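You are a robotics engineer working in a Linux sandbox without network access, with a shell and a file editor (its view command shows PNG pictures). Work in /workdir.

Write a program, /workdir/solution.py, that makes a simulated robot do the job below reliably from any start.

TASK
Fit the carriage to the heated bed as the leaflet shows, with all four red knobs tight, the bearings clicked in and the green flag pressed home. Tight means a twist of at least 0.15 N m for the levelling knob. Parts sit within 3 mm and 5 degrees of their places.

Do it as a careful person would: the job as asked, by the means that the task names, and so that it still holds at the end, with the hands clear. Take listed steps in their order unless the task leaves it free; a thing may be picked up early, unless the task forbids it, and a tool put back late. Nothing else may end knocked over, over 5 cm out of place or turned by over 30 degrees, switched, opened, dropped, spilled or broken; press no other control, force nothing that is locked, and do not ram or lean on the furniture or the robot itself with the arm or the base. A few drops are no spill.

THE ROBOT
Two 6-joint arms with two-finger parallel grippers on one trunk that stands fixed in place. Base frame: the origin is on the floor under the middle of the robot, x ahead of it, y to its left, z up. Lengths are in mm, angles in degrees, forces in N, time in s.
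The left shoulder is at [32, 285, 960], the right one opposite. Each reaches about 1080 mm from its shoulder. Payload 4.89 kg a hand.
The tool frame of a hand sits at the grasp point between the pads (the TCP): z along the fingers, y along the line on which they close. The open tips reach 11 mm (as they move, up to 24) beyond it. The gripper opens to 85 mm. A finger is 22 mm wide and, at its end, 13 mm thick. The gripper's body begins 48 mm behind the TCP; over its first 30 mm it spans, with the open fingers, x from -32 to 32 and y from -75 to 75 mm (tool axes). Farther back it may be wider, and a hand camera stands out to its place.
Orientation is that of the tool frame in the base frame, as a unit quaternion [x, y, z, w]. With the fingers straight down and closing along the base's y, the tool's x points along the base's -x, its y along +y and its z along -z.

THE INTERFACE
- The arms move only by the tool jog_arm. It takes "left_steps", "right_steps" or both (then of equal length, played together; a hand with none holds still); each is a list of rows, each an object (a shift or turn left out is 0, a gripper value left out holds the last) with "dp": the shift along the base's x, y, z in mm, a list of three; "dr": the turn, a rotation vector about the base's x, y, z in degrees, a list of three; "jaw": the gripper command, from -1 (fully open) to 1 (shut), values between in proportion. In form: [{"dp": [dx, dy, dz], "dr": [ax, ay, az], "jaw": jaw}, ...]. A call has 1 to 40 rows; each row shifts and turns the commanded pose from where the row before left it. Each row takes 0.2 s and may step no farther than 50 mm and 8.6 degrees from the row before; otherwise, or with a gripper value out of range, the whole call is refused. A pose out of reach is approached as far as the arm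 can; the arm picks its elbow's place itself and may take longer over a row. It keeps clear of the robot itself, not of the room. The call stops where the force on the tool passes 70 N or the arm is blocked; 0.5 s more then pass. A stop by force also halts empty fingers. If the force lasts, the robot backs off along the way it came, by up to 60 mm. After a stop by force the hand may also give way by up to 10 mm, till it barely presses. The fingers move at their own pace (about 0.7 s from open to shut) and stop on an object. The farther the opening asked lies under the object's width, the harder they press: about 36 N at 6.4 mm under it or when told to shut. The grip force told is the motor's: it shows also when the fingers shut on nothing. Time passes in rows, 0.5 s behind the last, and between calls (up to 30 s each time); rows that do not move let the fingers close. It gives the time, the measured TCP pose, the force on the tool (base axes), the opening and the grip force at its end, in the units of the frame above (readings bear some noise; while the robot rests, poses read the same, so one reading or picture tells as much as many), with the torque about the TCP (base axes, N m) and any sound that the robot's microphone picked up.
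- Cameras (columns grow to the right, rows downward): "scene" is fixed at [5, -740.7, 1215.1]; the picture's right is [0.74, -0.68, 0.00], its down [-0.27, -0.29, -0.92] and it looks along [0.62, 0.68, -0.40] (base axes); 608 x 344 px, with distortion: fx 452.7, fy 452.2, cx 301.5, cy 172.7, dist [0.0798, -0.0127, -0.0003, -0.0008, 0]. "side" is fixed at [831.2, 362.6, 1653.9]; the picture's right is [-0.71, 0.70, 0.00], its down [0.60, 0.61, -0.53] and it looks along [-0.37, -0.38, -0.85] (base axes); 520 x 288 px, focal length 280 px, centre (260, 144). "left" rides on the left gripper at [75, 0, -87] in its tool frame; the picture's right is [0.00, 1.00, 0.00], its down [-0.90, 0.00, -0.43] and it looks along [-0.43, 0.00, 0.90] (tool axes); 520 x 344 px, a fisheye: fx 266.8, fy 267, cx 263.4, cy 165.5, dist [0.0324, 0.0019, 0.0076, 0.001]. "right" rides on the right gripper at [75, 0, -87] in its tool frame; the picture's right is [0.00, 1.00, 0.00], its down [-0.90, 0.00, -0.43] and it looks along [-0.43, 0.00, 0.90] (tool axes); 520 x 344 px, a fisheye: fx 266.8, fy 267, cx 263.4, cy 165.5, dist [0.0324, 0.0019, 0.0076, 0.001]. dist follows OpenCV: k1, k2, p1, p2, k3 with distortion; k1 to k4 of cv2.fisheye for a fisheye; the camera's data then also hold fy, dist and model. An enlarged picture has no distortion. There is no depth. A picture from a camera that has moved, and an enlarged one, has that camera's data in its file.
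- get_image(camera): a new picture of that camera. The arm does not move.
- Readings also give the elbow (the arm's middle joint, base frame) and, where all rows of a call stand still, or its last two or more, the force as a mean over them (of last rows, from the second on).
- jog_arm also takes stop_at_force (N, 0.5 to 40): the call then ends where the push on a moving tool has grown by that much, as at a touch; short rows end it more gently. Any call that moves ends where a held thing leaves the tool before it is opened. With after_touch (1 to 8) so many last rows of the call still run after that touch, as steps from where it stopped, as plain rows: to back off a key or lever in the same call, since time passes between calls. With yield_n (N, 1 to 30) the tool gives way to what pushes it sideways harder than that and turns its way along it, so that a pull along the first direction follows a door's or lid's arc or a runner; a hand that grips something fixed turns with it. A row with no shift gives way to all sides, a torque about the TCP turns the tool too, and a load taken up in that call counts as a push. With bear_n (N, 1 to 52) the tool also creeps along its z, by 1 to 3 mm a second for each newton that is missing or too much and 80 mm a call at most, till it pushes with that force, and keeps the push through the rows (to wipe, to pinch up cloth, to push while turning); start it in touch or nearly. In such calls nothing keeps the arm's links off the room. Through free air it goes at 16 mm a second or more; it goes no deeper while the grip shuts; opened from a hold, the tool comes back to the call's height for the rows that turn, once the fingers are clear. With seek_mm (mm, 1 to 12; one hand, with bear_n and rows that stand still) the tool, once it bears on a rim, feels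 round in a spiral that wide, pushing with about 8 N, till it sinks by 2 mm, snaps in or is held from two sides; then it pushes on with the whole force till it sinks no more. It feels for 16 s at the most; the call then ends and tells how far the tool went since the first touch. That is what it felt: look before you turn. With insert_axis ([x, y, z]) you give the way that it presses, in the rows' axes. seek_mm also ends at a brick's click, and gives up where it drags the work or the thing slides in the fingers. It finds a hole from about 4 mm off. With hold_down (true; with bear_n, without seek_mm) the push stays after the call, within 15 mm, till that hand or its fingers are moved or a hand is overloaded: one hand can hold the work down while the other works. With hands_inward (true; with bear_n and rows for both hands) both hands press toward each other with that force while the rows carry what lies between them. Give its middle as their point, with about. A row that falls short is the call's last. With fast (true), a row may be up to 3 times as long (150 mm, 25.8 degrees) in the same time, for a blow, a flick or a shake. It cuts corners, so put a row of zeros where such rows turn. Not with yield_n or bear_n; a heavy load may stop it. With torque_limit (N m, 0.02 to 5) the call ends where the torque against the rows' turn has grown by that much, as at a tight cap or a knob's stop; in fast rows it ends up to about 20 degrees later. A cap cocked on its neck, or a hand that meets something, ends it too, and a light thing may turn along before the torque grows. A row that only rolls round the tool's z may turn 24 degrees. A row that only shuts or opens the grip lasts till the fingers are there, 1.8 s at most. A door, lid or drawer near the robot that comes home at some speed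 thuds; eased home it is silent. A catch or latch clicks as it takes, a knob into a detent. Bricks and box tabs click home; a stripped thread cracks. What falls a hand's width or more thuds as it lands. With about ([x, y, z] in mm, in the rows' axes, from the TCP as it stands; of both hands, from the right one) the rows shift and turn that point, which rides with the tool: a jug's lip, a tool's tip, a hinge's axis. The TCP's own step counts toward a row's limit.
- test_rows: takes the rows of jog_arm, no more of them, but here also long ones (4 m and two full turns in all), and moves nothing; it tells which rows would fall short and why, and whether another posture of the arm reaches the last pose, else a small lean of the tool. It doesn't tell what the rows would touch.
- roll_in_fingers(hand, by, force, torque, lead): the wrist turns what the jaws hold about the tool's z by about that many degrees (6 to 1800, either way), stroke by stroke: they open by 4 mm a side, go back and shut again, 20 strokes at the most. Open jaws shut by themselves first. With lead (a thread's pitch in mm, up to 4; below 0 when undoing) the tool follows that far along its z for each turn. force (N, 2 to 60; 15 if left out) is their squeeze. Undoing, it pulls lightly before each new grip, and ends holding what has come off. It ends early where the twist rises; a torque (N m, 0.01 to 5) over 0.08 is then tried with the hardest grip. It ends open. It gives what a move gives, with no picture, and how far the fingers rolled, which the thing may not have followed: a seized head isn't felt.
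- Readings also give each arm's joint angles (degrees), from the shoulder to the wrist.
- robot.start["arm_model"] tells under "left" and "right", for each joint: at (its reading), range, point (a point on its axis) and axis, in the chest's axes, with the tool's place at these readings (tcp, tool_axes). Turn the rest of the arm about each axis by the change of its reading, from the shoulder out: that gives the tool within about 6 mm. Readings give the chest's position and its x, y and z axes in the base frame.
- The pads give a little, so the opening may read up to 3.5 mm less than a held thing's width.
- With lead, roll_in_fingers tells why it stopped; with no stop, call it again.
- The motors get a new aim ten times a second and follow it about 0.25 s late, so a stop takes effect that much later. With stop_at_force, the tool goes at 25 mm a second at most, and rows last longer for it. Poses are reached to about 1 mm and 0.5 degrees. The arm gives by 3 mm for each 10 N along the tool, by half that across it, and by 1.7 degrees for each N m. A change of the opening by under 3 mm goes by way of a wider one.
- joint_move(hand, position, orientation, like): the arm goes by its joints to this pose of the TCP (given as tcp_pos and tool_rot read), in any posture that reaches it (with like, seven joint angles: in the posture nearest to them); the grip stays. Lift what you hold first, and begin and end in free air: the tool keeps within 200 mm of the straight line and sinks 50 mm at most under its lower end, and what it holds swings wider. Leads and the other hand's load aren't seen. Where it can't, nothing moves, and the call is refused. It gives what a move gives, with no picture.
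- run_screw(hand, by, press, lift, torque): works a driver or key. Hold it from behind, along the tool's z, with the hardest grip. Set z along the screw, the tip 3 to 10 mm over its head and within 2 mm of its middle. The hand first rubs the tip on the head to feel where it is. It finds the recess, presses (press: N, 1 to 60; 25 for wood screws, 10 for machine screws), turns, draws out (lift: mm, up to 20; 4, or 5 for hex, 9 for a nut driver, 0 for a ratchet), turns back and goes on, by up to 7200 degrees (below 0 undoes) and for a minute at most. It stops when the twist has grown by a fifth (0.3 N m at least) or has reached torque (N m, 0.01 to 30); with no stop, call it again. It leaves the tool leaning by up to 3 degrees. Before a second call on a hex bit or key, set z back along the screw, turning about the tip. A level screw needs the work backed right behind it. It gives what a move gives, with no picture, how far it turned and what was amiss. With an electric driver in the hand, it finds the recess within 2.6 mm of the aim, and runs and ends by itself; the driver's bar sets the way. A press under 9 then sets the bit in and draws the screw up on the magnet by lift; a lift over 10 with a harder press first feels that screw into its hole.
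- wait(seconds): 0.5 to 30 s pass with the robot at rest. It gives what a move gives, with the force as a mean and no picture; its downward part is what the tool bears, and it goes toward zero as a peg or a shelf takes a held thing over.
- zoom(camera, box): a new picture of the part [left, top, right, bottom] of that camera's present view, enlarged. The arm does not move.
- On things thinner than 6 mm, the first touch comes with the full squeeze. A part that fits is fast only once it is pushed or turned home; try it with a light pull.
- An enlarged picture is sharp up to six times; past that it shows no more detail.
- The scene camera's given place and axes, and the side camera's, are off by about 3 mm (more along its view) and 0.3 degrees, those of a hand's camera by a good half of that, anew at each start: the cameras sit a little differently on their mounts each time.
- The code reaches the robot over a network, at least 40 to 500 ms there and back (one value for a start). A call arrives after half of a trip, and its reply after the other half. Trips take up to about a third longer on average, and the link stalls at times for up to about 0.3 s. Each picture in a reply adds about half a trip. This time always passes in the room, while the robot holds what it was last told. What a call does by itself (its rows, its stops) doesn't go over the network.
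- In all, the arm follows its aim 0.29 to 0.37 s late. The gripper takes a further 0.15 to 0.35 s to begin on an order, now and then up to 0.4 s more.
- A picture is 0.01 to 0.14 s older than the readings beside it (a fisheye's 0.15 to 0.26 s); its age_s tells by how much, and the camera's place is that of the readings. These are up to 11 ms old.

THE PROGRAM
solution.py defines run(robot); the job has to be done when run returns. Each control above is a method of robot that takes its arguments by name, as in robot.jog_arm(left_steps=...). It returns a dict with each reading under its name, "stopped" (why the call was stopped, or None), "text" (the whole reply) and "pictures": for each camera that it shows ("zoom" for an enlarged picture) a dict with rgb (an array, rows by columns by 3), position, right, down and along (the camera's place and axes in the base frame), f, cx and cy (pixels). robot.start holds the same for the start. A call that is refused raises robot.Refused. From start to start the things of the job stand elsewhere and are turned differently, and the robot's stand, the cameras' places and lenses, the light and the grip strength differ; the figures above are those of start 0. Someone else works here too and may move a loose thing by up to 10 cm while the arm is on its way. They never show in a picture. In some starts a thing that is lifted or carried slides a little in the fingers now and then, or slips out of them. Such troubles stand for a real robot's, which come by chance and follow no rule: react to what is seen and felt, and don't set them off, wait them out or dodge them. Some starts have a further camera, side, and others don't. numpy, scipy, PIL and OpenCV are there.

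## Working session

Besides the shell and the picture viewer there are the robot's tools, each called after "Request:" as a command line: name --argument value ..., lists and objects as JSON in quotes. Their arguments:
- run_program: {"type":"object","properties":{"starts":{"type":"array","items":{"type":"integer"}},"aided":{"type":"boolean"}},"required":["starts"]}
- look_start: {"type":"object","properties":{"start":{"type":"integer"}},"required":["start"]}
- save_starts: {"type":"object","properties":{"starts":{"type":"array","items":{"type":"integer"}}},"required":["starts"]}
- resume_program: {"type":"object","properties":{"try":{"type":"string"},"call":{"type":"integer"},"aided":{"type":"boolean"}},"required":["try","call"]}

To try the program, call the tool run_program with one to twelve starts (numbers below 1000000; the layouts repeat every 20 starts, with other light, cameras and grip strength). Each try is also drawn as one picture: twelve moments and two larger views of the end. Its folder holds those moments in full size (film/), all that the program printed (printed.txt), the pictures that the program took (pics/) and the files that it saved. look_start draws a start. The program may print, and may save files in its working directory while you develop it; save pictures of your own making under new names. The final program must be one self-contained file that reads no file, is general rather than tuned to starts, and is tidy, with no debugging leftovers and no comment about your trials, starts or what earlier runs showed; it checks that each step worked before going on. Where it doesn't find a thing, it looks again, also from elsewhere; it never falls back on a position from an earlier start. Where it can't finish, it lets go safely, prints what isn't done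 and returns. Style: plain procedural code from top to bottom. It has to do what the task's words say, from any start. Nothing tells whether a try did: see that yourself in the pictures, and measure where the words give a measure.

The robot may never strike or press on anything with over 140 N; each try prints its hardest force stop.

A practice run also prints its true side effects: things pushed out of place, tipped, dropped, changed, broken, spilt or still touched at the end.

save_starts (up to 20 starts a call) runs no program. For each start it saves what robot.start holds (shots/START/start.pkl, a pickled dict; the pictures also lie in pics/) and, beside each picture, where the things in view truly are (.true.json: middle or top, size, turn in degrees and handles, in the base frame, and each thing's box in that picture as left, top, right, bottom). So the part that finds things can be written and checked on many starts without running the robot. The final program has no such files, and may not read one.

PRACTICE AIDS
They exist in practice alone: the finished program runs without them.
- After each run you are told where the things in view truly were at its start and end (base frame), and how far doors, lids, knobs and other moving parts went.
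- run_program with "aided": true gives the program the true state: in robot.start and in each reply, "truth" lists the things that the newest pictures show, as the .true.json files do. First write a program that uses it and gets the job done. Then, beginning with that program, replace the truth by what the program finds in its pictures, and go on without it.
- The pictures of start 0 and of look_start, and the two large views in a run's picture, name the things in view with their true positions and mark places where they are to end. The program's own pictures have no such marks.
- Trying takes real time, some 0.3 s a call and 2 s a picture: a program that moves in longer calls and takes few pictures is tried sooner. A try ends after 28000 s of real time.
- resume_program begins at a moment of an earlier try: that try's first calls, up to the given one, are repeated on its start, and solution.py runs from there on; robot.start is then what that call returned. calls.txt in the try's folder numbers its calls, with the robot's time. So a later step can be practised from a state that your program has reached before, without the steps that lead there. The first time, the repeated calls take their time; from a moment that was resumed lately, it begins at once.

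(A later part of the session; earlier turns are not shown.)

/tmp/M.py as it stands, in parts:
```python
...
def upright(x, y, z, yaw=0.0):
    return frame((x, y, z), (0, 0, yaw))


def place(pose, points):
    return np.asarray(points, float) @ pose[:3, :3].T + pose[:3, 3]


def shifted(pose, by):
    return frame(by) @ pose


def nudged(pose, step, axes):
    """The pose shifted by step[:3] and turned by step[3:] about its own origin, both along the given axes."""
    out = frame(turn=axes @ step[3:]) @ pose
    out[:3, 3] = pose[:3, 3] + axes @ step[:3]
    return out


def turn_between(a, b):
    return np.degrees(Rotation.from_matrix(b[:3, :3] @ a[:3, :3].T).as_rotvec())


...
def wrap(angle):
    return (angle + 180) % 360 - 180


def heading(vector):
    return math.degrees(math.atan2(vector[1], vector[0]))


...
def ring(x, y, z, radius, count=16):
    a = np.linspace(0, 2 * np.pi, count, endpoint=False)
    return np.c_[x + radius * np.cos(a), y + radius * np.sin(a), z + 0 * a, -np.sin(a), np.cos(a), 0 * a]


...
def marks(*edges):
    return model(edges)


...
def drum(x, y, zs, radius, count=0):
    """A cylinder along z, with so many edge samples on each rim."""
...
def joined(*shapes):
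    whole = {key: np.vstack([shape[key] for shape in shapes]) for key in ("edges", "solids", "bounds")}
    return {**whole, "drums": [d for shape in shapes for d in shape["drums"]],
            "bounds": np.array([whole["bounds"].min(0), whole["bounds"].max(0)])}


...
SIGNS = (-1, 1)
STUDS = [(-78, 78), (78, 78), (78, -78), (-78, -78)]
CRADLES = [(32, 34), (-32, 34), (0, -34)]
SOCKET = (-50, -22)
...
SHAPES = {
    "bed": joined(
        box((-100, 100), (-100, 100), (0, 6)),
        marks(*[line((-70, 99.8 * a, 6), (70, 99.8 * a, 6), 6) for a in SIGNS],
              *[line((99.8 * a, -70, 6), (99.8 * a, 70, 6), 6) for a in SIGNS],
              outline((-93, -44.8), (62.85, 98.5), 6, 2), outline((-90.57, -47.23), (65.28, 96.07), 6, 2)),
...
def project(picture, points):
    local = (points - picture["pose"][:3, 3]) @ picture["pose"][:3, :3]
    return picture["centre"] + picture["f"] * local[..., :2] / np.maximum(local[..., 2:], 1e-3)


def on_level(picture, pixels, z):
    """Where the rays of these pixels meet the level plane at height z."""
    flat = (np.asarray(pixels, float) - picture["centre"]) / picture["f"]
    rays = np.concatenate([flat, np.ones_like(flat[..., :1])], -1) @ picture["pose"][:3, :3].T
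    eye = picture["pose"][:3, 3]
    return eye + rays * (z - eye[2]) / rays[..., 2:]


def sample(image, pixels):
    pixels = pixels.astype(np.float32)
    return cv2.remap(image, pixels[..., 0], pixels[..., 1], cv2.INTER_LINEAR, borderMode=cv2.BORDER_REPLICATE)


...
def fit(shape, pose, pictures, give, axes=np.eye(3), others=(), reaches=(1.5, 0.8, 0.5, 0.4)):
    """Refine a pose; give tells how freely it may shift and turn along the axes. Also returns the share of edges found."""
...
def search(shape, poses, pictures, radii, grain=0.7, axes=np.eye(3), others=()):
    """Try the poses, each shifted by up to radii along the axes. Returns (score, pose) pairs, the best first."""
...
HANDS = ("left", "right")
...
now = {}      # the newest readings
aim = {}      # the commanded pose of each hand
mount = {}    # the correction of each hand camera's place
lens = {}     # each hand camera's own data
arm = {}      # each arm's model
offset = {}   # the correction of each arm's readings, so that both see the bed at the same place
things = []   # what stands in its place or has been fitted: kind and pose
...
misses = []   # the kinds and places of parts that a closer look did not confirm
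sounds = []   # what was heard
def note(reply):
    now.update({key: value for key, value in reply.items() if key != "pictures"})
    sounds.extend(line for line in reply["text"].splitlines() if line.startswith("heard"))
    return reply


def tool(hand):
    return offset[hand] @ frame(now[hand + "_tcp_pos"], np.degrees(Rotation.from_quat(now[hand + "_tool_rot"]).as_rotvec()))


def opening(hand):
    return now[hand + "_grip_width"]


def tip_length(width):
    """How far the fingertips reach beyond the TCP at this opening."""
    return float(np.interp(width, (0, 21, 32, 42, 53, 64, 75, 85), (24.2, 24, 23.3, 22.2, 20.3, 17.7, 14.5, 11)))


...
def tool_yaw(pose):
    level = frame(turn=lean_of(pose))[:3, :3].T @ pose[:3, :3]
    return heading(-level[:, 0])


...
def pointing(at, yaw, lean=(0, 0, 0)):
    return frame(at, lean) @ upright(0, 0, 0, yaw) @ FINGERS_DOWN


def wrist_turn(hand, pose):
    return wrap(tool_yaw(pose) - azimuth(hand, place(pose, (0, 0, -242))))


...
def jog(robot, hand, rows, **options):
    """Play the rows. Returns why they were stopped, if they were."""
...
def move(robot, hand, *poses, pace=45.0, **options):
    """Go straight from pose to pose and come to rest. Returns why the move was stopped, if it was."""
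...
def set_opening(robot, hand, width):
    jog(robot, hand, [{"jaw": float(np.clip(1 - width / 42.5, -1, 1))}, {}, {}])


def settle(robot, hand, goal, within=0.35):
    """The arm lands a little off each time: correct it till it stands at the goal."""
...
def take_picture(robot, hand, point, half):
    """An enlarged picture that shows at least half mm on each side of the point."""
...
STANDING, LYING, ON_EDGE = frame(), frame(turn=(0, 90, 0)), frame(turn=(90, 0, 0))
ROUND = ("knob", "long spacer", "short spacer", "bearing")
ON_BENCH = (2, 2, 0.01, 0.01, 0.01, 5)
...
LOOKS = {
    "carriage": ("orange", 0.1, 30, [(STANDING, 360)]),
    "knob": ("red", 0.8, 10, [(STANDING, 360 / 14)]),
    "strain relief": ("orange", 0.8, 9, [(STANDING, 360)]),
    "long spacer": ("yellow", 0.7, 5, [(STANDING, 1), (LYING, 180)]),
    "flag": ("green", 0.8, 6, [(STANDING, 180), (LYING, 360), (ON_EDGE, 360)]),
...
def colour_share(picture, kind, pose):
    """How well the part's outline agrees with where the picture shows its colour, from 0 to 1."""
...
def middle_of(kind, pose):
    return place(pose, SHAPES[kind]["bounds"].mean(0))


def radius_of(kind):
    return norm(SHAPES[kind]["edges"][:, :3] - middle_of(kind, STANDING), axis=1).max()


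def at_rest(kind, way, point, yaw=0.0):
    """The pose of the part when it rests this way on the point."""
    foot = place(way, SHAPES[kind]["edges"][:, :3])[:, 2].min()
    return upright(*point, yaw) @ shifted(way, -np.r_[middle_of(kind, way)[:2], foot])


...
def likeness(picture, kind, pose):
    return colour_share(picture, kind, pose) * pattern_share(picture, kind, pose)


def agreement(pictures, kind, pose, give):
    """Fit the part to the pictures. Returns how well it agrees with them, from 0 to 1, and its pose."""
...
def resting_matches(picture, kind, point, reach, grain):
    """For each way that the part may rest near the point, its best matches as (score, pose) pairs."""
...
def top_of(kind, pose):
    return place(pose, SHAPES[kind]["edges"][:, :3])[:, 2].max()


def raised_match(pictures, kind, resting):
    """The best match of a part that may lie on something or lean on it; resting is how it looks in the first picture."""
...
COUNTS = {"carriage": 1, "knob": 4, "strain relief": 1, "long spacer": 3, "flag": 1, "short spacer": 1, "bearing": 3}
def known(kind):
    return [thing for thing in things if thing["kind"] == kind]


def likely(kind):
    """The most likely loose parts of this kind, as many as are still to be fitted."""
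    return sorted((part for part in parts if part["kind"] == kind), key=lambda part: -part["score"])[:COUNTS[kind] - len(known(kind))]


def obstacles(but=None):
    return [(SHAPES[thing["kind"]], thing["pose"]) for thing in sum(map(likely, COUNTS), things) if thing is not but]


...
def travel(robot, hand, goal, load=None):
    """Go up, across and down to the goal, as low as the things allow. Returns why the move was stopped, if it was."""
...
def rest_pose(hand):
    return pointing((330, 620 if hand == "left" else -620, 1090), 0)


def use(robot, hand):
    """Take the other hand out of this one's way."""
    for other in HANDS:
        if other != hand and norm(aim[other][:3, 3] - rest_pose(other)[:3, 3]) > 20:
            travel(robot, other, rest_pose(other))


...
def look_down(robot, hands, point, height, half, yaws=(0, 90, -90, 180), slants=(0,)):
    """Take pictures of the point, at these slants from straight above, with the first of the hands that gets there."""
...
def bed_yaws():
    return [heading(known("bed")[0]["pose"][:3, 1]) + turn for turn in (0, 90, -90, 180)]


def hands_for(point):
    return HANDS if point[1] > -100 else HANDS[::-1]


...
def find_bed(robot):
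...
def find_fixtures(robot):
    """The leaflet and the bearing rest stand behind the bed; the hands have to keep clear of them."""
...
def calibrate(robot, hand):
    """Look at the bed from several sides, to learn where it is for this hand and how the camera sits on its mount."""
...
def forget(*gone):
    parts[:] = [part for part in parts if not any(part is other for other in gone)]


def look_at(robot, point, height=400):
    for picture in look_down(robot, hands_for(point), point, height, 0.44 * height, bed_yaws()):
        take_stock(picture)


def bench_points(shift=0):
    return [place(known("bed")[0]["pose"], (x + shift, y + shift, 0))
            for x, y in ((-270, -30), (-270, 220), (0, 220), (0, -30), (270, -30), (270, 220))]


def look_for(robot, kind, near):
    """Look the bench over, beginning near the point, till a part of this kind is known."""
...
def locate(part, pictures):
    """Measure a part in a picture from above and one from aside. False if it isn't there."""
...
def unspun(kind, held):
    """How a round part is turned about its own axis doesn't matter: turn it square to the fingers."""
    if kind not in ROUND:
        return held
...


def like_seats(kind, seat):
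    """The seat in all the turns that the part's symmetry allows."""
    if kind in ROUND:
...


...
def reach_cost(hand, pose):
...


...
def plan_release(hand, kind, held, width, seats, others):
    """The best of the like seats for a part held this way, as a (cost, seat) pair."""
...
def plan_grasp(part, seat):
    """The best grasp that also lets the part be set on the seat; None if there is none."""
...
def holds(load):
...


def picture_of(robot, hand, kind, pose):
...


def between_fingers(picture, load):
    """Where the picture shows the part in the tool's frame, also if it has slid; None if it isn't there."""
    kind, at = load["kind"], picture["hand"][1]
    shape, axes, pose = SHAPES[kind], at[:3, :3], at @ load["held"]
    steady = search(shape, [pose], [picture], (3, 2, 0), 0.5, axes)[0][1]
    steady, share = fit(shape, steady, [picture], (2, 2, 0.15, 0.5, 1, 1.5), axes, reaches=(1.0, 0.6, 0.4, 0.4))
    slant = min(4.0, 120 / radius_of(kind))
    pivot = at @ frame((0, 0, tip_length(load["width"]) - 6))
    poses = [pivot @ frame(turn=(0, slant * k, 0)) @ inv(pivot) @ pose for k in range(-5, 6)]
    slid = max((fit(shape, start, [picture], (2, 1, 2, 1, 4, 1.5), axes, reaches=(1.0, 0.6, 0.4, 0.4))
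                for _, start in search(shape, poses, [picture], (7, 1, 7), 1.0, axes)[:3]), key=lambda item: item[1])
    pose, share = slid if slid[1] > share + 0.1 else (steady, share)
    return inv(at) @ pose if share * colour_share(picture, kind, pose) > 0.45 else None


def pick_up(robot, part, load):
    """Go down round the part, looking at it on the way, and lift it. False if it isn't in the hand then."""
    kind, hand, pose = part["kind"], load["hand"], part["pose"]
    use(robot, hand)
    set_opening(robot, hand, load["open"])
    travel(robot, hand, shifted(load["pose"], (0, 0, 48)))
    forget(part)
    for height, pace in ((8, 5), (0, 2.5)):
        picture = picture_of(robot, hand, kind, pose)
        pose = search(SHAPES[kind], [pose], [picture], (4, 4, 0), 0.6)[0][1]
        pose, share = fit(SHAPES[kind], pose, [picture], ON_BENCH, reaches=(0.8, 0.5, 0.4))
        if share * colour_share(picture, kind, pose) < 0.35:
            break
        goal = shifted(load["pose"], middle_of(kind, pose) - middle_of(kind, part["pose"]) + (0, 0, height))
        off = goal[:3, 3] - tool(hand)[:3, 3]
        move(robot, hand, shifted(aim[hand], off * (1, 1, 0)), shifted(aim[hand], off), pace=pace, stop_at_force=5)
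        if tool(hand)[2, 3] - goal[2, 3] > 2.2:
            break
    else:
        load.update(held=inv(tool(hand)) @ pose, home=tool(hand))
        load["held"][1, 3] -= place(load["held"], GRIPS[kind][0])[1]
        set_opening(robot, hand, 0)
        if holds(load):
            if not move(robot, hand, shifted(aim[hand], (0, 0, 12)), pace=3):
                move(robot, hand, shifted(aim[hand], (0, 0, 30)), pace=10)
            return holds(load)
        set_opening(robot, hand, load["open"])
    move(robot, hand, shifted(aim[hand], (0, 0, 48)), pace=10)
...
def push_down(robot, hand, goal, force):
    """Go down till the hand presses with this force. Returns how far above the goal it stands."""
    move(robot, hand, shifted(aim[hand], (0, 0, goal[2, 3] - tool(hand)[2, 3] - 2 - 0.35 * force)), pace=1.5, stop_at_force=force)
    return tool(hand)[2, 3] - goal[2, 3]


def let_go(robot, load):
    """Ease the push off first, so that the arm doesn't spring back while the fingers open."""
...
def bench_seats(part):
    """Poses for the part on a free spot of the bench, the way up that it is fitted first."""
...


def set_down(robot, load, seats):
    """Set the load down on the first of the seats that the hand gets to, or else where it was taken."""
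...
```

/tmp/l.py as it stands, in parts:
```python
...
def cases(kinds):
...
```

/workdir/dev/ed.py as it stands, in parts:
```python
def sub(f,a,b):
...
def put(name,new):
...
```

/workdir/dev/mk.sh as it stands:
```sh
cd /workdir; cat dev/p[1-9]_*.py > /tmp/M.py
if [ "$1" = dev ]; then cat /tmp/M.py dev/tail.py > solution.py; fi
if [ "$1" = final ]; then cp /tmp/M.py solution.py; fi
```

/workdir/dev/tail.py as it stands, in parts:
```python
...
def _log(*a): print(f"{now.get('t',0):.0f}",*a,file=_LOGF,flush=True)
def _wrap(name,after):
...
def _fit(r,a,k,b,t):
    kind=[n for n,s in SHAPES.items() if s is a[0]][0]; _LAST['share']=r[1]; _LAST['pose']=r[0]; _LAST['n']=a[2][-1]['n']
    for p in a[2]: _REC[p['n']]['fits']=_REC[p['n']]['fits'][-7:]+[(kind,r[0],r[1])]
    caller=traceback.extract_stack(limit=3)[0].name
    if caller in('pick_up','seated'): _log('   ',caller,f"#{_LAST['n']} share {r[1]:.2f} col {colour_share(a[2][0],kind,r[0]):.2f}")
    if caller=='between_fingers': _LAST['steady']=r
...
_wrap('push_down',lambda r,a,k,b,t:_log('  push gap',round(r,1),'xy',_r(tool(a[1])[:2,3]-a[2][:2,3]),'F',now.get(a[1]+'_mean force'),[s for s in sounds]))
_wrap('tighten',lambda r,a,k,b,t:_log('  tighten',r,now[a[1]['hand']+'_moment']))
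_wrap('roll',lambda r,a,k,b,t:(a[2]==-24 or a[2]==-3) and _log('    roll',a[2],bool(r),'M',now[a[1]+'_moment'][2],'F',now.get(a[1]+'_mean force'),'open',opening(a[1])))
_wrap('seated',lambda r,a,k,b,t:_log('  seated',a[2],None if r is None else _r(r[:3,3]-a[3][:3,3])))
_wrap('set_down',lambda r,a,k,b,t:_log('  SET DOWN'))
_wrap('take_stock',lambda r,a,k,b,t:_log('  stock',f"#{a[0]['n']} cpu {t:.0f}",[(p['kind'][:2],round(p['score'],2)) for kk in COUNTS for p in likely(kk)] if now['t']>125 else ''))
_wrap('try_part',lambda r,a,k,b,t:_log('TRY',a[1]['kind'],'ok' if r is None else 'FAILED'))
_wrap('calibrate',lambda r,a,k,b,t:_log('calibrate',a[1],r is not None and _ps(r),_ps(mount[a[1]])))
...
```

View /tmp/a.png

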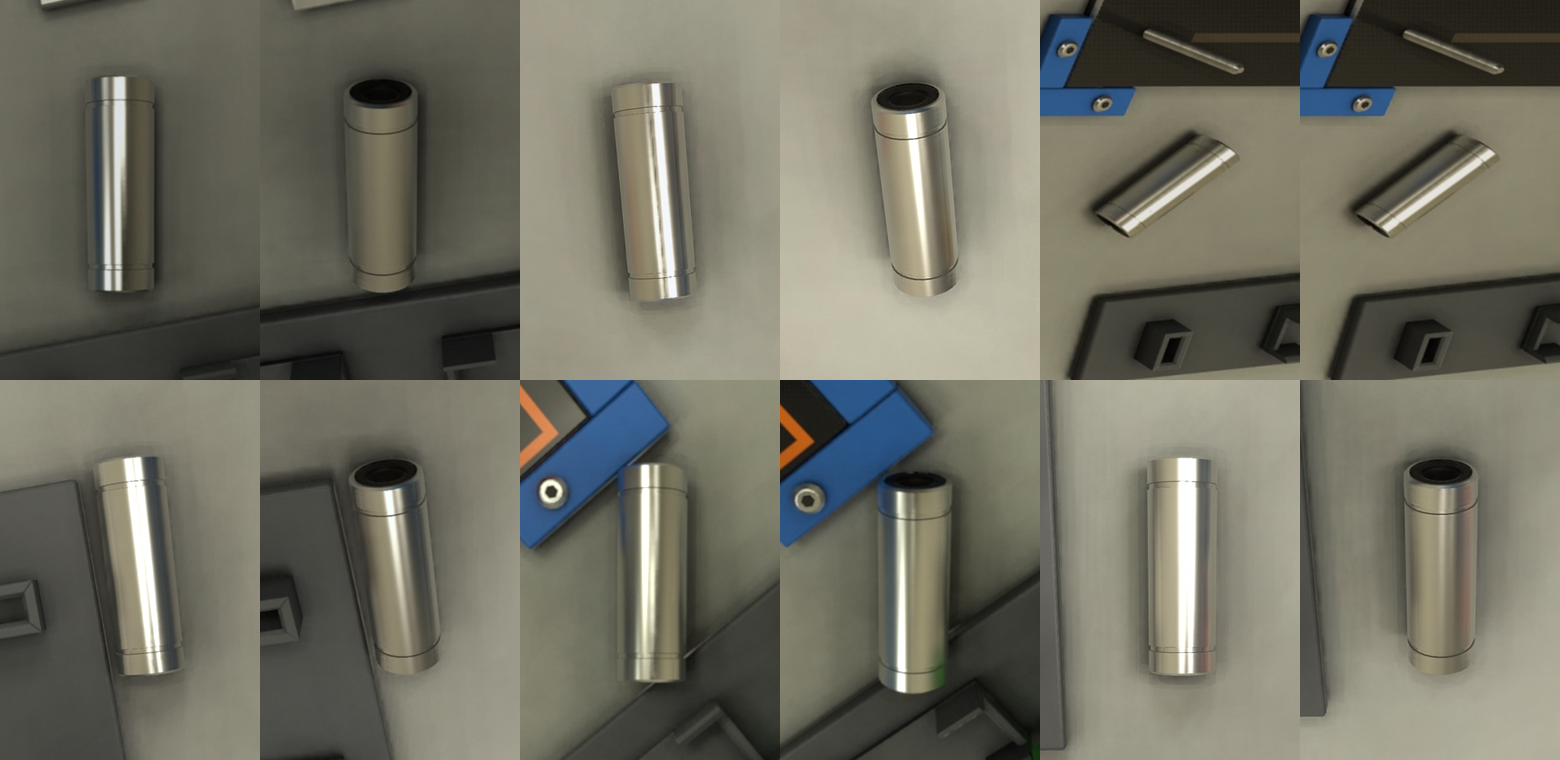

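```bash
cd /workdir; cat > /tmp/l3.py <<'EOF'
import sys; sys.path[:0]=['/tmp']
from l import *
BAD=('63:7','63:8','63:9','64:9','65:7','65:8','65:9','68:7')
CASES=None
def evaluate(label,order=1,verbose=False,kinds=('bearing',)):
    E=[]
    for name,part,pics,t in cases(kinds):
        if name in BAD: continue
        k=part['kind']; ok=M.locate(part,pics[::order]); T=part['pose']; m=M.middle_of(k,T); ax=T[:3,2]
        h=M.heading(ax); e=M.upright(0,0,0,-h)[:3,:3]@(m-np.array(t['centre']))
        yaw=(h-t['yaw']+45)%90-45 if t['tilt']==0 else 0
        E.append([*e,yaw,np.degrees(np.arcsin(ax[2])),ok])
        if verbose: print(name,np.round(E[-1],1),t['tilt'],getattr(M,'DBG',''))
    E=np.array(E); print(label,'rms',np.sqrt((E**2).mean(0)).round(2),'max',abs(E).max(0).round(1),flush=True)
if __name__=='__main__':
    evaluate('old'); evaluate('old rev',-1)
    S=M.SIGNS
    M.SHAPES['bearing']=M.joined(M.drum(0,0,(-22,22),7.5),M.marks(*[M.ring(0,0,z*a,r,n) for a in S for z,r,n in((17.5,7.5,28),(22,7.5,28),(22.5,6.3,40))]))
    evaluate('nosil'); evaluate('nosil rev',-1,True)
EOF
timeout 500 python3 -u /tmp/l3.py
```

```text
old rms [0.75 2.22 0.75 1.42 1.97 1.  ] max [1.7 5.2 1.1 3.2 9.3 1. ]
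old rev rms [0.76 0.87 1.16 1.44 3.18 1.  ] max [ 1.9  1.9  4.2  3.9 12.3  1. ]
nosil rms [0.87 2.92 0.86 2.13 0.   0.3 ] max [2.  5.8 2.3 6.  0.  1. ]
60:7 [-1.1  1.   0.6 -0.1 -0.   1. ] 0 
60:8 [-0.2  1.9  0.6 -4.2  0.   1. ] 0 
60:9 [-0.4 -0.   0.6  0.3 -0.   1. ] 0 
61:7 [-0.8 -0.4  1.1 -0.2 -0.   1. ] 0 
61:8 [0.7 0.3 1.1 0.  0.  1. ] 0 
61:9 [1.1 1.6 1.1 3.9 0.  1. ] 0 
62:7 [ 0.9 -0.3 -0.1  0.4  0.   1. ] 0 
62:8 [ 0.7 -0.8 -0.1  0.4 -0.   1. ] 0 
62:9 [-0.3 -1.9 -0.1  3.6 -0.   1. ] 0 
64:7 [ 0.9  0.5  1.  -0.   0.   1. ] 0 
64:8 [0.  0.2 1.  0.  0.  1. ] 82 
66:7 [-0.2 -1.9  0.2 -6.  -0.   0. ] 0 
66:8 [-0.   0.3  0.2 -4.  -0.   1. ] 0 
66:9 [-0.5 -0.3  0.2  0.3  0.   1. ] 0 
67:7 [ 0.6  0.6  0.7 -0.1  0.   1. ] 0 
67:8 [ 0.4  0.7  0.7 -0.2 -0.   1. ] 0 
67:9 [ 0.7 -0.8  1.   0.  -8.3  1. ] 87 
68:8 [-0.2 -0.8  0.8  2.1 -0.   1. ] 0 
68:9 [ 1.1  0.5  0.8 -0.2  0.   1. ] 0 
69:7 [ 0.5  0.6  0.7  0.3 -0.   1. ] 0 
69:8 [0.8 0.3 0.7 0.3 0.  1. ] 0 
69:9 [-0.5  1.3  0.7  1.6 -0.   1. ] 0 
nosil rev rms [0.65 0.97 0.75 2.2  1.77 0.98] max [1.1 1.9 1.1 6.  8.3 1. ]
```

```bash
cd /workdir; cat > /tmp/l4.py <<'EOF'
import sys; sys.path[:0]=['/tmp']
from l3 import *
import numpy as np
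def locate(part, pictures):
    kind, level = part["kind"], M.known("bench")[0]["pose"][2, 3]
    point = M.on_level(pictures[0], M.project(pictures[0], M.middle_of(kind, part["pose"])), level + 8)
    best = 0.0
    for way, (_, resting) in M.resting_matches(pictures[0], kind, (*point[:2], level), 16, max(1.0, M.radius_of(kind) / 50)):
        share, pose = M.raised_match(pictures, kind, resting)
        s2,p2=M.agreement(pictures, kind, resting, M.ON_BENCH)
        dbg=f'raised {share:.2f} flat {s2:.2f} dtop {M.top_of(kind, pose) - M.top_of(kind, resting):.1f} dz {pose[2,3]-resting[2,3]:.1f}'
        if M.top_of(kind, pose) - M.top_of(kind, resting) < 2.5: pose = p2
        if share > best:
            best = share; part.update(pose=pose, way=way); M.DBG=dbg
    return best > 0.3
M.locate=locate
evaluate('old rev',-1,True)
S=M.SIGNS
M.SHAPES['bearing']=M.joined(M.drum(0,0,(-22,22),7.5,28),M.marks(*[M.ring(0,0,z*a,r,n) for a in S for z,r,n in((17.2,7.5,40),(22.5,6.3,56))]))
evaluate('more rev',-1,True)
EOF
timeout 500 python3 -u /tmp/l4.py
```

```text
60:7 [ 0.9 -0.8  4.2  0.2 -0.9  1. ] 0 raised 0.60 flat 0.55 dtop 3.9 dz 3.6
60:8 [-0.3  0.2  0.6 -0.3 -0.   1. ] 0 raised 0.76 flat 0.73 dtop 0.5 dz 0.4
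60:9 [-0.2 -1.2  0.6  1.   0.   1. ] 0 raised 0.57 flat 0.56 dtop 0.3 dz 0.3
61:7 [-0.8 -0.4  1.1 -0.4 -0.   1. ] 0 raised 0.59 flat 0.59 dtop 0.4 dz 0.2
61:8 [ 0.6 -0.1  1.1  0.8  0.   1. ] 0 raised 0.80 flat 0.81 dtop -0.3 dz -0.4
61:9 [1.2 1.5 1.1 3.9 0.  1. ] 0 raised 0.36 flat 0.37 dtop 0.3 dz 0.2
62:7 [ 0.9 -0.3 -0.1  0.4  0.   1. ] 0 raised 0.72 flat 0.70 dtop 0.0 dz -0.1
62:8 [ -1.9  -0.7  -0.2  -0.4 -12.3   1. ] 0 raised 0.63 flat 0.82 dtop 4.5 dz -0.1
62:9 [-0.3 -1.9 -0.1  3.6  0.   1. ] 0 raised 0.53 flat 0.39 dtop 1.5 dz 0.9
64:7 [ 0.9  0.   1.  -1.9 -0.   1. ] 0 raised 0.58 flat 0.60 dtop -0.2 dz -0.3
64:8 [ 0.1 -1.8  1.   0.   0.   1. ] 82 raised 0.74 flat 0.58 dtop -0.1 dz -0.1
66:7 [-0.7  0.3  0.2  1.8  0.   1. ] 0 raised 0.71 flat 0.69 dtop -0.2 dz -0.2
66:8 [-0.2  0.1  0.2  0.1  0.   1. ] 0 raised 0.73 flat 0.74 dtop -0.2 dz -0.2
66:9 [-0.5 -0.3  0.2  0.3  0.   1. ] 0 raised 0.79 flat 0.80 dtop 0.1 dz 0.0
67:7 [ 0.5  0.5  0.7 -0.2  0.   1. ] 0 raised 0.57 flat 0.73 dtop -0.2 dz -0.3
67:8 [ 0.4  0.7  0.7 -0.3 -0.   1. ] 0 raised 0.56 flat 0.77 dtop 2.3 dz 1.9
67:9 [ 0.8 -0.6  1.1  0.  -8.3  1. ] 87 raised 0.70 flat 0.53 dtop 6.4 dz 3.3
68:8 [-0.2  0.5  0.8 -0.4  0.   1. ] 0 raised 0.81 flat 0.82 dtop 0.1 dz 0.1
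68:9 [ 1.1  0.5  0.8 -0.2  0.   1. ] 0 raised 0.76 flat 0.78 dtop -0.4 dz -0.5
69:7 [ 0.5  0.6  0.7  0.4 -0.   1. ] 0 raised 0.87 flat 0.87 dtop 0.0 dz -0.0
69:8 [1.  0.3 0.7 0.4 0.  1. ] 0 raised 0.85 flat 0.87 dtop 0.2 dz 0.1
69:9 [-0.4  1.6  0.7  2.7  0.   1. ] 0 raised 0.50 flat 0.48 dtop 0.9 dz 0.8
old rev rms [0.76 0.87 1.16 1.44 3.18 1.  ] max [ 1.9  1.9  4.2  3.9 12.3  1. ]
60:7 [-0.9 -0.6  0.6  1.6  0.   1. ] 0 raised 0.59 flat 0.61 dtop 0.1 dz 0.0
60:8 [-0.3  2.3  0.6 -5.4  0.   1. ] 0 raised 0.69 flat 0.44 dtop 0.5 dz 0.2
60:9 [-0.5 -0.8  0.6  2.7  0.   1. ] 0 raised 0.62 flat 0.62 dtop -0.2 dz -0.4
61:7 [-0.8 -0.3  1.1 -0.5 -0.   1. ] 0 raised 0.58 flat 0.58 dtop 0.2 dz 0.1
61:8 [ 0.8 -0.1  1.1  0.7  0.   1. ] 0 raised 0.82 flat 0.81 dtop -0.3 dz -0.4
61:9 [1.1 1.4 1.1 3.5 0.  1. ] 0 raised 0.43 flat 0.41 dtop -0.2 dz -0.2
62:7 [ 1.  -1.2 -0.1 -2.1 -0.   1. ] 0 raised 0.70 flat 0.63 dtop -0.3 dz -0.4
62:8 [ 0.8 -0.7 -0.1  0.5  0.   1. ] 0 raised 0.77 flat 0.81 dtop 0.6 dz 0.6
62:9 [-0.4 -1.9 -0.1  3.7 -0.   1. ] 0 raised 0.43 flat 0.43 dtop -0.2 dz -0.3
64:7 [ 0.9  0.5  1.  -0.  -0.   1. ] 0 raised 0.79 flat 0.78 dtop 0.2 dz 0.1
64:8 [-0.   0.2  1.   0.   0.   1. ] 82 raised 0.78 flat 0.78 dtop 0.1 dz 0.1
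66:7 [-0.6  0.2  0.2  1.7 -0.   1. ] 0 raised 0.73 flat 0.72 dtop 0.0 dz -0.0
66:8 [-0.  -0.6  0.2 -2.8 -0.   1. ] 0 raised 0.61 flat 0.64 dtop 0.9 dz 0.8
66:9 [-0.4 -0.3  0.2  0.4  0.   1. ] 0 raised 0.82 flat 0.83 dtop 0.4 dz 0.1
67:7 [ 0.6  0.5  0.7 -0.2  0.   1. ] 0 raised 0.58 flat 0.78 dtop -0.6 dz -0.6
67:8 [ 0.4 -1.8  0.7  4.6  0.   1. ] 0 raised 0.61 flat 0.48 dtop 0.1 dz 0.0
67:9 [ 0.6 -0.5  0.8  0.  -8.4  1. ] 87 raised 0.73 flat 0.52 dtop 6.2 dz 3.1
68:8 [ 2.5  0.4  0.8  0.7 11.3  1. ] 0 raised 0.57 flat 0.54 dtop 4.2 dz -0.0
68:9 [ 1.1  0.5  0.8 -0.2  0.   1. ] 0 raised 0.50 flat 0.78 dtop 0.9 dz -0.2
69:7 [0.5 0.6 0.7 0.4 0.  1. ] 0 raised 0.87 flat 0.87 dtop 0.3 dz 0.2
69:8 [ 0.7  0.3  0.7  0.4 -0.   1. ] 0 raised 0.87 flat 0.84 dtop -0.2 dz -0.5
69:9 [-0.3  1.6  0.7  2.7 -0.   1. ] 0 raised 0.51 flat 0.48 dtop 1.3 dz 1.2
more rev rms [0.84 1.   0.73 2.24 3.   1.  ] max [ 2.5  2.3  1.1  5.4 11.3  1. ]
```

```bash
cd /workdir; PYTHONPATH=dev python3 - <<'EOF'
from ed import *
put('locate','''
def locate(part, pictures):
    """Measure a part in a picture from aside and one from above. False if it isn't there."""
    kind, level = part["kind"], known("bench")[0]["pose"][2, 3]
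    point = on_level(pictures[0], project(pictures[0], middle_of(kind, part["pose"])), level + 8)
    best = 0.3
    for way, (_, resting) in resting_matches(pictures[0], kind, (*point[:2], level), 16, max(1.0, radius_of(kind) / 50)):
        share, pose = agreement(pictures, kind, resting, ON_BENCH)
        raised = raised_match(pictures, kind, resting)
        if raised[0] > share + 0.08 and top_of(kind, raised[1]) - top_of(kind, resting) > 2.5:
            share, pose = raised
        if share > best:
            best = share
            part.update(pose=pose, way=way)
    return best > 0.3
''')
EOF
sh dev/mk.sh; cat > /tmp/l5.py <<'EOF'
import sys; sys.path[:0]=['/tmp']
from l3 import *
import numpy as np
from M import *
def mk(f,top):
    def resting_matches(picture, kind, point, reach, grain):
        for way, period in LOOKS[kind][3]:
            pose = at_rest(kind, way, point)
            step = math.degrees(f * grain / norm(place(pose, SHAPES[kind]["edges"][:, :3])[:, :2] - point[:2], axis=1).max())
            poses = [at_rest(kind, way, point, yaw) for yaw in np.linspace(0, period, math.ceil(period / step), endpoint=False)]
            matches = search(M.SHAPES[kind], poses, [picture], (reach, reach, 0), grain)[:top]
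            yield way, max(((score * M.likeness(picture, kind, pose), pose) for score, pose in matches), key=first)
    return resting_matches
def pattern_share(picture, kind, pose):
    towards = place(inv(pose), picture["pose"][:3, 3])
    angles = math.radians(heading(towards)) + np.arcsin(np.linspace(-0.9, 0.9, 13))
    points = np.array([[(7.5 * math.cos(a), 7.5 * math.sin(a), z) for a in angles] for z in np.linspace(-15, 15, 7)])
    tones = sample(picture["tone"], project(picture, place(pose, points))).mean(2)
    across, along = abs(np.diff(tones.mean(0))).sum(), tones.std(0).mean()
    return float(np.clip((across - 0.3) / 0.6, 0, 1)*np.clip(1.1-4*along/across,0,1))
evaluate('base',-1)
M.resting_matches=mk(1,8); evaluate('fine',-1)
old=M.pattern_share
M.pattern_share=pattern_share; evaluate('fine ratio',-1)
S=SIGNS
M.SHAPES['bearing']=M.joined(M.drum(0,0,(-22,22),7.5),M.marks(*[M.ring(0,0,z*a,r,n) for a in S for z,r,n in((17.5,7.5,28),(22,7.5,28),(22.5,6.3,40))]))
evaluate('fine ratio nosil',-1)
M.pattern_share=old
evaluate('fine nosil',-1)
EOF
timeout 550 python3 -u /tmp/l5.py
```

```text
base rms [0.65 0.87 0.75 1.44 1.77 1.  ] max [1.2 1.9 1.1 3.9 8.3 1. ]
fine rms [0.65 0.93 0.75 1.54 1.77 1.  ] max [1.1 2.2 1.1 3.6 8.3 1. ]
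fine ratio rms [0.64 0.83 0.75 1.29 1.77 1.  ] max [1.1 1.9 1.1 3.6 8.3 1. ]
fine ratio nosil rms [0.65 0.8  0.75 1.72 1.77 0.98] max [1.1 1.9 1.1 6.  8.3 1. ]
fine nosil rms [0.64 0.94 0.75 2.09 1.77 0.98] max [1.1 1.9 1.1 6.  8.3 1. ]
```

```bash
cd /workdir; cat > /tmp/l6.py <<'EOF'
import sys; sys.path[:0]=['/tmp']
from l import *
for name,part,pics,t in cases([k for k in M.COUNTS if k!='bearing']):
    k=part['kind']; m=M.middle_of(k,part['pose'])
    if np.linalg.norm(pics[0]['pose'][:3,3]-pics[1]['pose'][:3,3])<60 or max(np.linalg.norm(p['pose'][:3,3]-m) for p in pics)>350: continue
    s=''; bad=False
    for order in (1,-1):
        p=dict(part); ok=M.locate(p,pics[::order]); T=p['pose']; e=M.middle_of(k,T)-t['centre']; tilt=np.degrees(np.arccos(min(1,abs(T[2,2]))))
        s+=f" | {ok} {np.round(e,1)} tilt {tilt:.1f}"; bad|=(not ok) or abs(e).max()>1.9 or tilt>0.5
    if bad: print(name,k,t['centre'][2],t['tilt'],s,flush=True)
EOF
timeout 550 python3 -u /tmp/l6.py
```

```text
60:5 flag 766.0 0  | True [-0.  -0.3  0.4] tilt 1.0 | True [-0.2 -0.4 -0.4] tilt 0.4
67:5 flag 764.0 0  | True [-0.4  0.7 -0.2] tilt 0.6 | True [-0.4  0.7 -0.2] tilt 0.6
```

```bash
cd /workdir; cat > dev/p7_fit.py <<'EOF'


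# ---------------------------------------------------------------- fitting the parts

# the part, what it is fitted to, and its seat there
STEPS = [
    ("strain relief", "bed", upright(-69, 79, 6)),
    ("short spacer", "bed", upright(*STUDS[0], 17)),
    *[("long spacer", "bed", upright(*stud, 15)) for stud in STUDS[1:]],
    ("carriage", "bed", upright(0, 0, 24)),
    *[("knob", "bed", upright(*STUDS[k], 33.5)) for k in (0, 2, 1, 3)],
    *[("bearing", "carriage", upright(*at, 13.2) @ LYING) for at in CRADLES],
    ("flag", "carriage", upright(*SOCKET, 4.6)),
]

# how high over its seat a part first meets what it goes onto, how high it stays when it is pushed on, and the push
FITS = {"strain relief": (36, 0, 8), "short spacer": (32, 0, 8), "long spacer": (36, 0, 8), "carriage": (18, 0, 10),
        "knob": (14, 4.7, 8), "bearing": (10, 0, 8), "flag": (8.4, 0, 17)}

# the parts that hold fast to their seats, and up to what height over them: there they must never be pulled at
CATCHES = {"knob": 8, "bearing": 1.5, "flag": 6}
TIGHT = 0.28


def fitted_shapes(but=None):
    return [(SHAPES[thing["kind"]], thing["pose"]) for thing in things if thing["kind"] in COUNTS and thing is not but]


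def measure_base(robot, hand, base, point, carried):
    """The bed can shift a little in its blocks, and the carriage with it: measure it anew from where the hand is."""
    picture = take_picture(robot, hand, point, 115 if base["kind"] == "bed" else 50)
    shape, others = SHAPES[base["kind"]], [carried, *fitted_shapes(base)]
    pose = search(shape, [base["pose"]], [picture], (2, 2, 0), 0.5, others=others)[0][1]
    pose, share = fit(shape, pose, [picture], (0.5, 0.5, 0.01, 0.005, 0.005, 0.1), others=others, reaches=(0.8, 0.5, 0.4))
    if share > 0.5:
        base["pose"] = pose


def line_up(robot, load, base, seat, rise):
    """Bring the load over its seat and measure it there. Returns the tool's goal; None if the load is lost or sits badly."""
    kind, hand = load["kind"], load["hand"]
    for _ in range(4):
        chosen = plan_release(hand, kind, load["held"], load["width"], like_seats(kind, base["pose"] @ seat), obstacles())[1]
        if chosen is None:
            return None
        over, chosen = shifted(chosen @ inv(unspun(kind, load["held"])), (0, 0, rise + 7)), inv(base["pose"]) @ chosen
        if travel(robot, hand, over, load):
            jog(robot, hand, [{}] * 4)
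        held = between_fingers(picture_of(robot, hand, kind, tool(hand) @ load["held"]), load) if holds(load) else None
        if held is None:
            return None
        load["held"] = held
        if tuple(seat[:2, 3]) not in STUDS:
            measure_base(robot, hand, base, place(base["pose"], seat[:3, 3]), (SHAPES[kind], tool(hand) @ held))
        goal = base["pose"] @ chosen @ inv(unspun(kind, held))
        if norm(goal[:2, 3] - tool(hand)[:2, 3]) < 4.5 and norm(turn_between(goal, tool(hand))) < 5:
            return goal
    return None


def insert(robot, load, base, seat):
    """Push the load onto its seat. False if it won't go on or is lost.

    A part with a hole or a tongue feels round for the way in. A bearing that stays on an end wall is tried a little farther along.
    """
    kind, hand = load["kind"], load["hand"]
    meets, stays, force = FITS[kind]
    for along in (0, 1.3, -1.3, 2.6, -2.6) if kind == "bearing" else (0, 0, 0):
        goal = line_up(robot, load, base, shifted(seat, (along, 0, stays)), meets - stays)
        if goal is None:
            return False
        over = shifted(goal, (0, 0, meets - stays + 3))
        settle(robot, hand, over, 0.25)
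        sounds.clear()
        gap = push_down(robot, hand, goal, force)
        if gap > 4 and holds(load) and kind != "bearing":
            jog(robot, hand, [{}] * 3, bear_n=10, seek_mm=4, insert_axis=[0, 0, -1])
            aim[hand] = tool(hand)
            gap = push_down(robot, hand, goal, max(4, force - now[hand + "_contact_force"][2]))
        clicked = any("snap" in sound for sound in sounds[-1:])
        if not holds(load) or gap < (4 if kind != "bearing" else 3 if clicked else 1.5):
            return holds(load)
        move(robot, hand, shifted(aim[hand], (0, 0, over[2, 3] + 4 - aim[hand][2, 3])), pace=3)
    return False


def roll(robot, hand, step, count, sink=0.0, **options):
    """Turn the hand about the vertical in count steps. Returns why it was stopped, if it was."""
    aim[hand] = nudged(aim[hand], np.array([0, 0, -sink, 0, 0, step]) * count, np.eye(3))
    return jog(robot, hand, [{"dp": [0, 0, -sink], "dr": [0, 0, step]}] * count + [{}, {}], **options)


def handiest(robot, poses):
    """The hand that gets to one of the poses best, and that pose. The other hand makes way."""
    hand, pose = min(itertools.product(HANDS, poses), key=lambda pair: reach_cost(*pair) + norm(tool(pair[0])[:3, 3] - pair[1][:3, 3]) / 200)
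    use(robot, hand)
    return hand, pose


def tighten(robot, seat):
    """Screw down the knob that sits over this seat, stroke by stroke. True once it takes the twist."""
    middle = seat[:3, 3] + (0, 0, tip_length(40) - 2.5)
    hand = handiest(robot, [pointing(middle, yaw) for yaw in (0, 120, 240)])[0]
    start = pointing(middle, 150 - wrist_turn(hand, pointing(middle, 0)))
    set_opening(robot, hand, 49)
    travel(robot, hand, pointing(middle + (0, 0, 20), tool_yaw(aim[hand])))
    tight, gripped = False, True
    for _ in range(14):
        back = wrist_turn(hand, start) - wrist_turn(hand, aim[hand])
        count = math.ceil(abs(back) / 23.9 + 0.01)
        roll(robot, hand, back / count, count)
        move(robot, hand, start, pace=5, stop_at_force=8)
        settle(robot, hand, start, 0.5)
        set_opening(robot, hand, 0)
        gripped = abs(opening(hand) - 39.3) < 2.6
        if gripped and roll(robot, hand, -16, 18, 0.06, torque_limit=0.15):
            for _ in range(8):
                tight = abs(now[hand + "_moment"][2]) >= TIGHT
                if tight or wrist_turn(hand, aim[hand]) < -160:
                    break
                roll(robot, hand, -3, 1)
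        set_opening(robot, hand, 49)
        aim[hand] = tool(hand)
        move(robot, hand, pointing(middle + (0, 0, 20), tool_yaw(aim[hand])), pace=15)
        if tight or not gripped:
            break
    return tight


def press_home(robot, kind, seat):
    """Press on the part with the shut fingertips. True if they find its top at the height that it has when it is home."""
    top = np.r_[seat[:2, 3], top_of(kind, seat) + tip_length(0)]
    hand, goal = handiest(robot, [pointing(top, heading(seat[:3, 2 if kind == "bearing" else 1]) + turn) for turn in (90, -90)])
    set_opening(robot, hand, 0)
    if travel(robot, hand, shifted(goal, (0, 0, 14))):
        return False
    gap = push_down(robot, hand, goal, FITS[kind][2] + 4)
    move(robot, hand, shifted(aim[hand], (0, 0, 30)), pace=10)
    return abs(gap) < 1.9


def seen_on_seat(robot, hand, kind, seat):
    """Where a picture shows the part on its seat; None if it isn't home."""
    shape, others, size = SHAPES[kind], [(SHAPES["bed"], known("bed")[0]["pose"]), *fitted_shapes()], radius_of(kind)
    for yaws in (None, bed_yaws(), bed_yaws()[1:]):
        pictures = (look_down(robot, [hand], middle_of(kind, seat), 160 + 1.2 * size, size + 10, yaws, [30]) if yaws
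                    else [picture_of(robot, hand, kind, seat)])
        for picture in pictures:
            pose = search(shape, [seat], [picture], (2.5, 2.5, 0), 0.5, others=others)[0][1]
            pose, share = fit(shape, pose, [picture], (0.5, 0.5, 0.01, 0.005, 0.005, 1), others=others, reaches=(0.8, 0.5, 0.4))
            if share * colour_share(picture, kind, pose) > 0.45:
                return pose
    return None


def make_fast(robot, part, seat):
    """Tighten or press home a part that sits on its seat, and note it as fitted if it then holds."""
    kind = part["kind"]
    seat = shifted(seat, (part["pose"][:3, 3] - seat[:3, 3]) * (1, 1, 0))
    return seat if (tighten(robot, seat) if kind == "knob" else press_home(robot, kind, seat)) else None


def look_closely(robot, part):
    """Measure the part from near by. A round part that lies is seen best along its axis."""
    point, size, yaws = middle_of(part["kind"], part["pose"]), radius_of(part["kind"]), bed_yaws()
    if part["kind"] in ROUND and abs(part["pose"][2, 2]) < 0.7:
        along = heading(part["pose"][:3, 2])
        yaws = sorted([along, along + 180], key=lambda yaw: abs(wrap(yaw - yaws[0]))) + [along + 90, along - 90]
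    pictures = look_down(robot, hands_for(point), point, 160 + 1.2 * size, 1.1 * size + 28, yaws, (0, 30))
    return bool(pictures) and locate(part, pictures[::-1])


def try_part(robot, part, base, seat):
    """Measure the part, take it and fit it. Returns its pose if that worked; if not, the part tells where to look for it."""
    kind, load = part["kind"], None
    if look_closely(robot, part):
        off = part["pose"][:3, 3] - (base["pose"] @ seat)[:3, 3]
        if norm(off[:2]) < 4 and off[2] < CATCHES.get(kind, -math.inf):
            return make_fast(robot, part, base["pose"] @ seat)
        load = plan_grasp(part, base["pose"] @ shifted(seat, (0, 0, FITS[kind][1])))
        direct, stops = load is not None, bench_seats(part)
        for stop in stops:
            load = load or plan_grasp(part, stop)
    if not load:
        misses.append((kind, middle_of(kind, part["pose"])[:2]))
        return None
    hand = load["hand"]
    if not pick_up(robot, part, load):
        return None
    inserted = direct and insert(robot, load, base, seat)
    if inserted:
        part["pose"] = tool(hand) @ load["held"]
        let_go(robot, load)
        if kind in CATCHES:
            return make_fast(robot, part, base["pose"] @ seat)
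        return seen_on_seat(robot, hand, kind, base["pose"] @ seat)
    if opening(hand) > 3:
        set_down(robot, load, stops)
    part["pose"] = tool(hand) @ load["held"]
    return None


def fit_part(robot, kind, base, seat):
    """Fetch a part of this kind and fit it; after a mishap, find it again and start over."""
    near = base["pose"][:3, 3]
    for _ in range(10):
        look_for(robot, kind, near)
        if not likely(kind):
            break
        part = max(likely(kind), key=lambda part: min(part["score"], 0.2) - norm(part["pose"][:3, 3] - near) / 5000)
        pose = try_part(robot, part, base, seat)
        forget(part)
        if pose is not None:
            things.append({"kind": kind, "pose": pose})
            return True
        near = np.r_[part["pose"][:2, 3], known("bench")[0]["pose"][2, 3]]
        look_at(robot, near)
    return False


def prepare(robot):
    """Find the bed and what stands round it, and tune both arms to it. Returns what is amiss, if anything."""
    if not find_bed(robot):
        return "the heated bed was not found"
    find_fixtures(robot)
    for hand in HANDS[::-1]:
        bed = calibrate(robot, hand)
        bed = calibrate(robot, hand) if bed is None else bed
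        if bed is None:
            return "the heated bed could not be measured"
        if hand == "right":
            for kind in ("bench", "bed"):
                known(kind)[0]["pose"] = bed
        offset[hand] = known("bed")[0]["pose"] @ inv(bed)
        aim[hand] = offset[hand] @ aim[hand]
    for point in bench_points():
        look_at(robot, point)
    return None


def run(robot):
    note(robot.start)
    for hand in HANDS:
        offset[hand], mount[hand] = np.eye(4), np.eye(4)
        aim[hand], lens[hand], arm[hand] = tool(hand), robot.start["pictures"][hand], robot.start["arm_model"][hand]
    amiss = prepare(robot)
    todo = list(STEPS)
    while todo and not amiss:
        kind, base, seat = todo[0]
        if fit_part(robot, kind, known(base)[0], seat):
            todo.pop(0)
        else:
            amiss = f"the {kind} could not be fitted"
    for hand in HANDS:
        travel(robot, hand, rest_pose(hand))
    print(f"Not done: {amiss}. Still to be fitted: {', '.join(step[0] for step in todo)}." if amiss else "All parts are fitted.")
EOF
PYTHONPATH=dev python3 - <<'EOF'
from ed import *
sub(6,'''    travel(robot, hand, shifted(load["pose"], (0, 0, 48)))
    forget(part)
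''','''    if travel(robot, hand, shifted(load["pose"], (0, 0, 48))):
        return False
    forget(part)
''')
sub(6,'''        goal = shifted(load["pose"], middle_of(kind, pose) - middle_of(kind, part["pose"]) + (0, 0, height))
''','''        moved = middle_of(kind, pose) - middle_of(kind, part["pose"])
        goal = shifted(load["pose"], moved + (0, 0, height))
''')
sub(6,'held=inv(tool(hand)) @ pose, home','held=inv(tool(hand)) @ shifted(part["pose"], moved), home')
sub(6,'''    pose, share = slid if slid[1] > share + 0.1 else (steady, share)
''','''    far = norm(slid[0][:3, 3] - steady[:3, 3]) > 3.5 or norm(turn_between(slid[0], steady)) > 3
    pose, share = slid if slid[1] > share + (0.1 if far else 0.25) else (steady, share)
''')
sub(6,'- 2 - 0.35 * force','- 4 - 0.35 * force')
s=open('dev/tail.py').read()
s=s.replace("caller in('pick_up','seated')","caller in('pick_up','seen_on_seat')")
s=s.replace("_wrap('tighten',lambda r,a,k,b,t:_log('  tighten',r,now[a[1]['hand']+'_moment']))","_wrap('tighten',lambda r,a,k,b,t:_log('  tighten',r))\n_wrap('press_home',lambda r,a,k,b,t:_log('  press_home',r))")
s=s.replace("(a[2]==-24 or a[2]==-3)","(a[2]==-16 or a[2]==-3)").replace("_wrap('seated',","_wrap('seen_on_seat',").replace("'ok' if r is None else 'FAILED'","'FAILED' if r is None else 'ok'")
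s=s.replace("round(p['score'],2)","round(float(p['score']),2)")
open('dev/tail.py','w').write(s)
EOF
sh dev/mk.sh dev; python3 -m pyflakes /tmp/M.py 2>/dev/null; python3 -c "import solution"; rm -f log.txt; cat > dev/sum.py <<'EOF'
import sys,glob,re
"condensed logs: only what is unusual"
for d in sorted(glob.glob(f'/workdir/runs/{sys.argv[1]}_start*')):
    if len(sys.argv)>2 and d.split('start')[-1] not in sys.argv[2:]: continue
    L=open(d+'/log.txt').read().splitlines(); print('=====',d.split('/')[-1],L[-1],open(d+'/printed.txt').read().strip()[-200:])
    block=[]
    for l in L:
        block.append(l)
        if ' TRY ' in l:
            txt='\n'.join(block); gaps=re.findall(r'push gap (\S+)',txt)
            flags=[w for w in('SLID','SET DOWN','left the tool','pop','crack','thud') if w in txt]
            M=re.findall(r'roll -\d+ \w+ M (\S+)',txt); n=len(re.findall('roll -16',txt))
            extra=f' strokes {n} M {M[n-1:]}' if n else ''
            pl=re.findall(r'plan (\w+) cost (\S+).* lean (\d+)',txt)
            stops=[x[:70] for x in re.findall(r'JOG \w+ stopped in row \d+ \(\w+ hand\): (.*)',txt) if not any(w in x for w in('it sank','as much as was','left the tool'))]
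            print(l,pl[-1] if pl else '','gaps',' '.join(gaps),'snap' if 'snap' in txt else '',*flags,extra,*stops)
            block=[]
EOF
```

```text
(no output)
```

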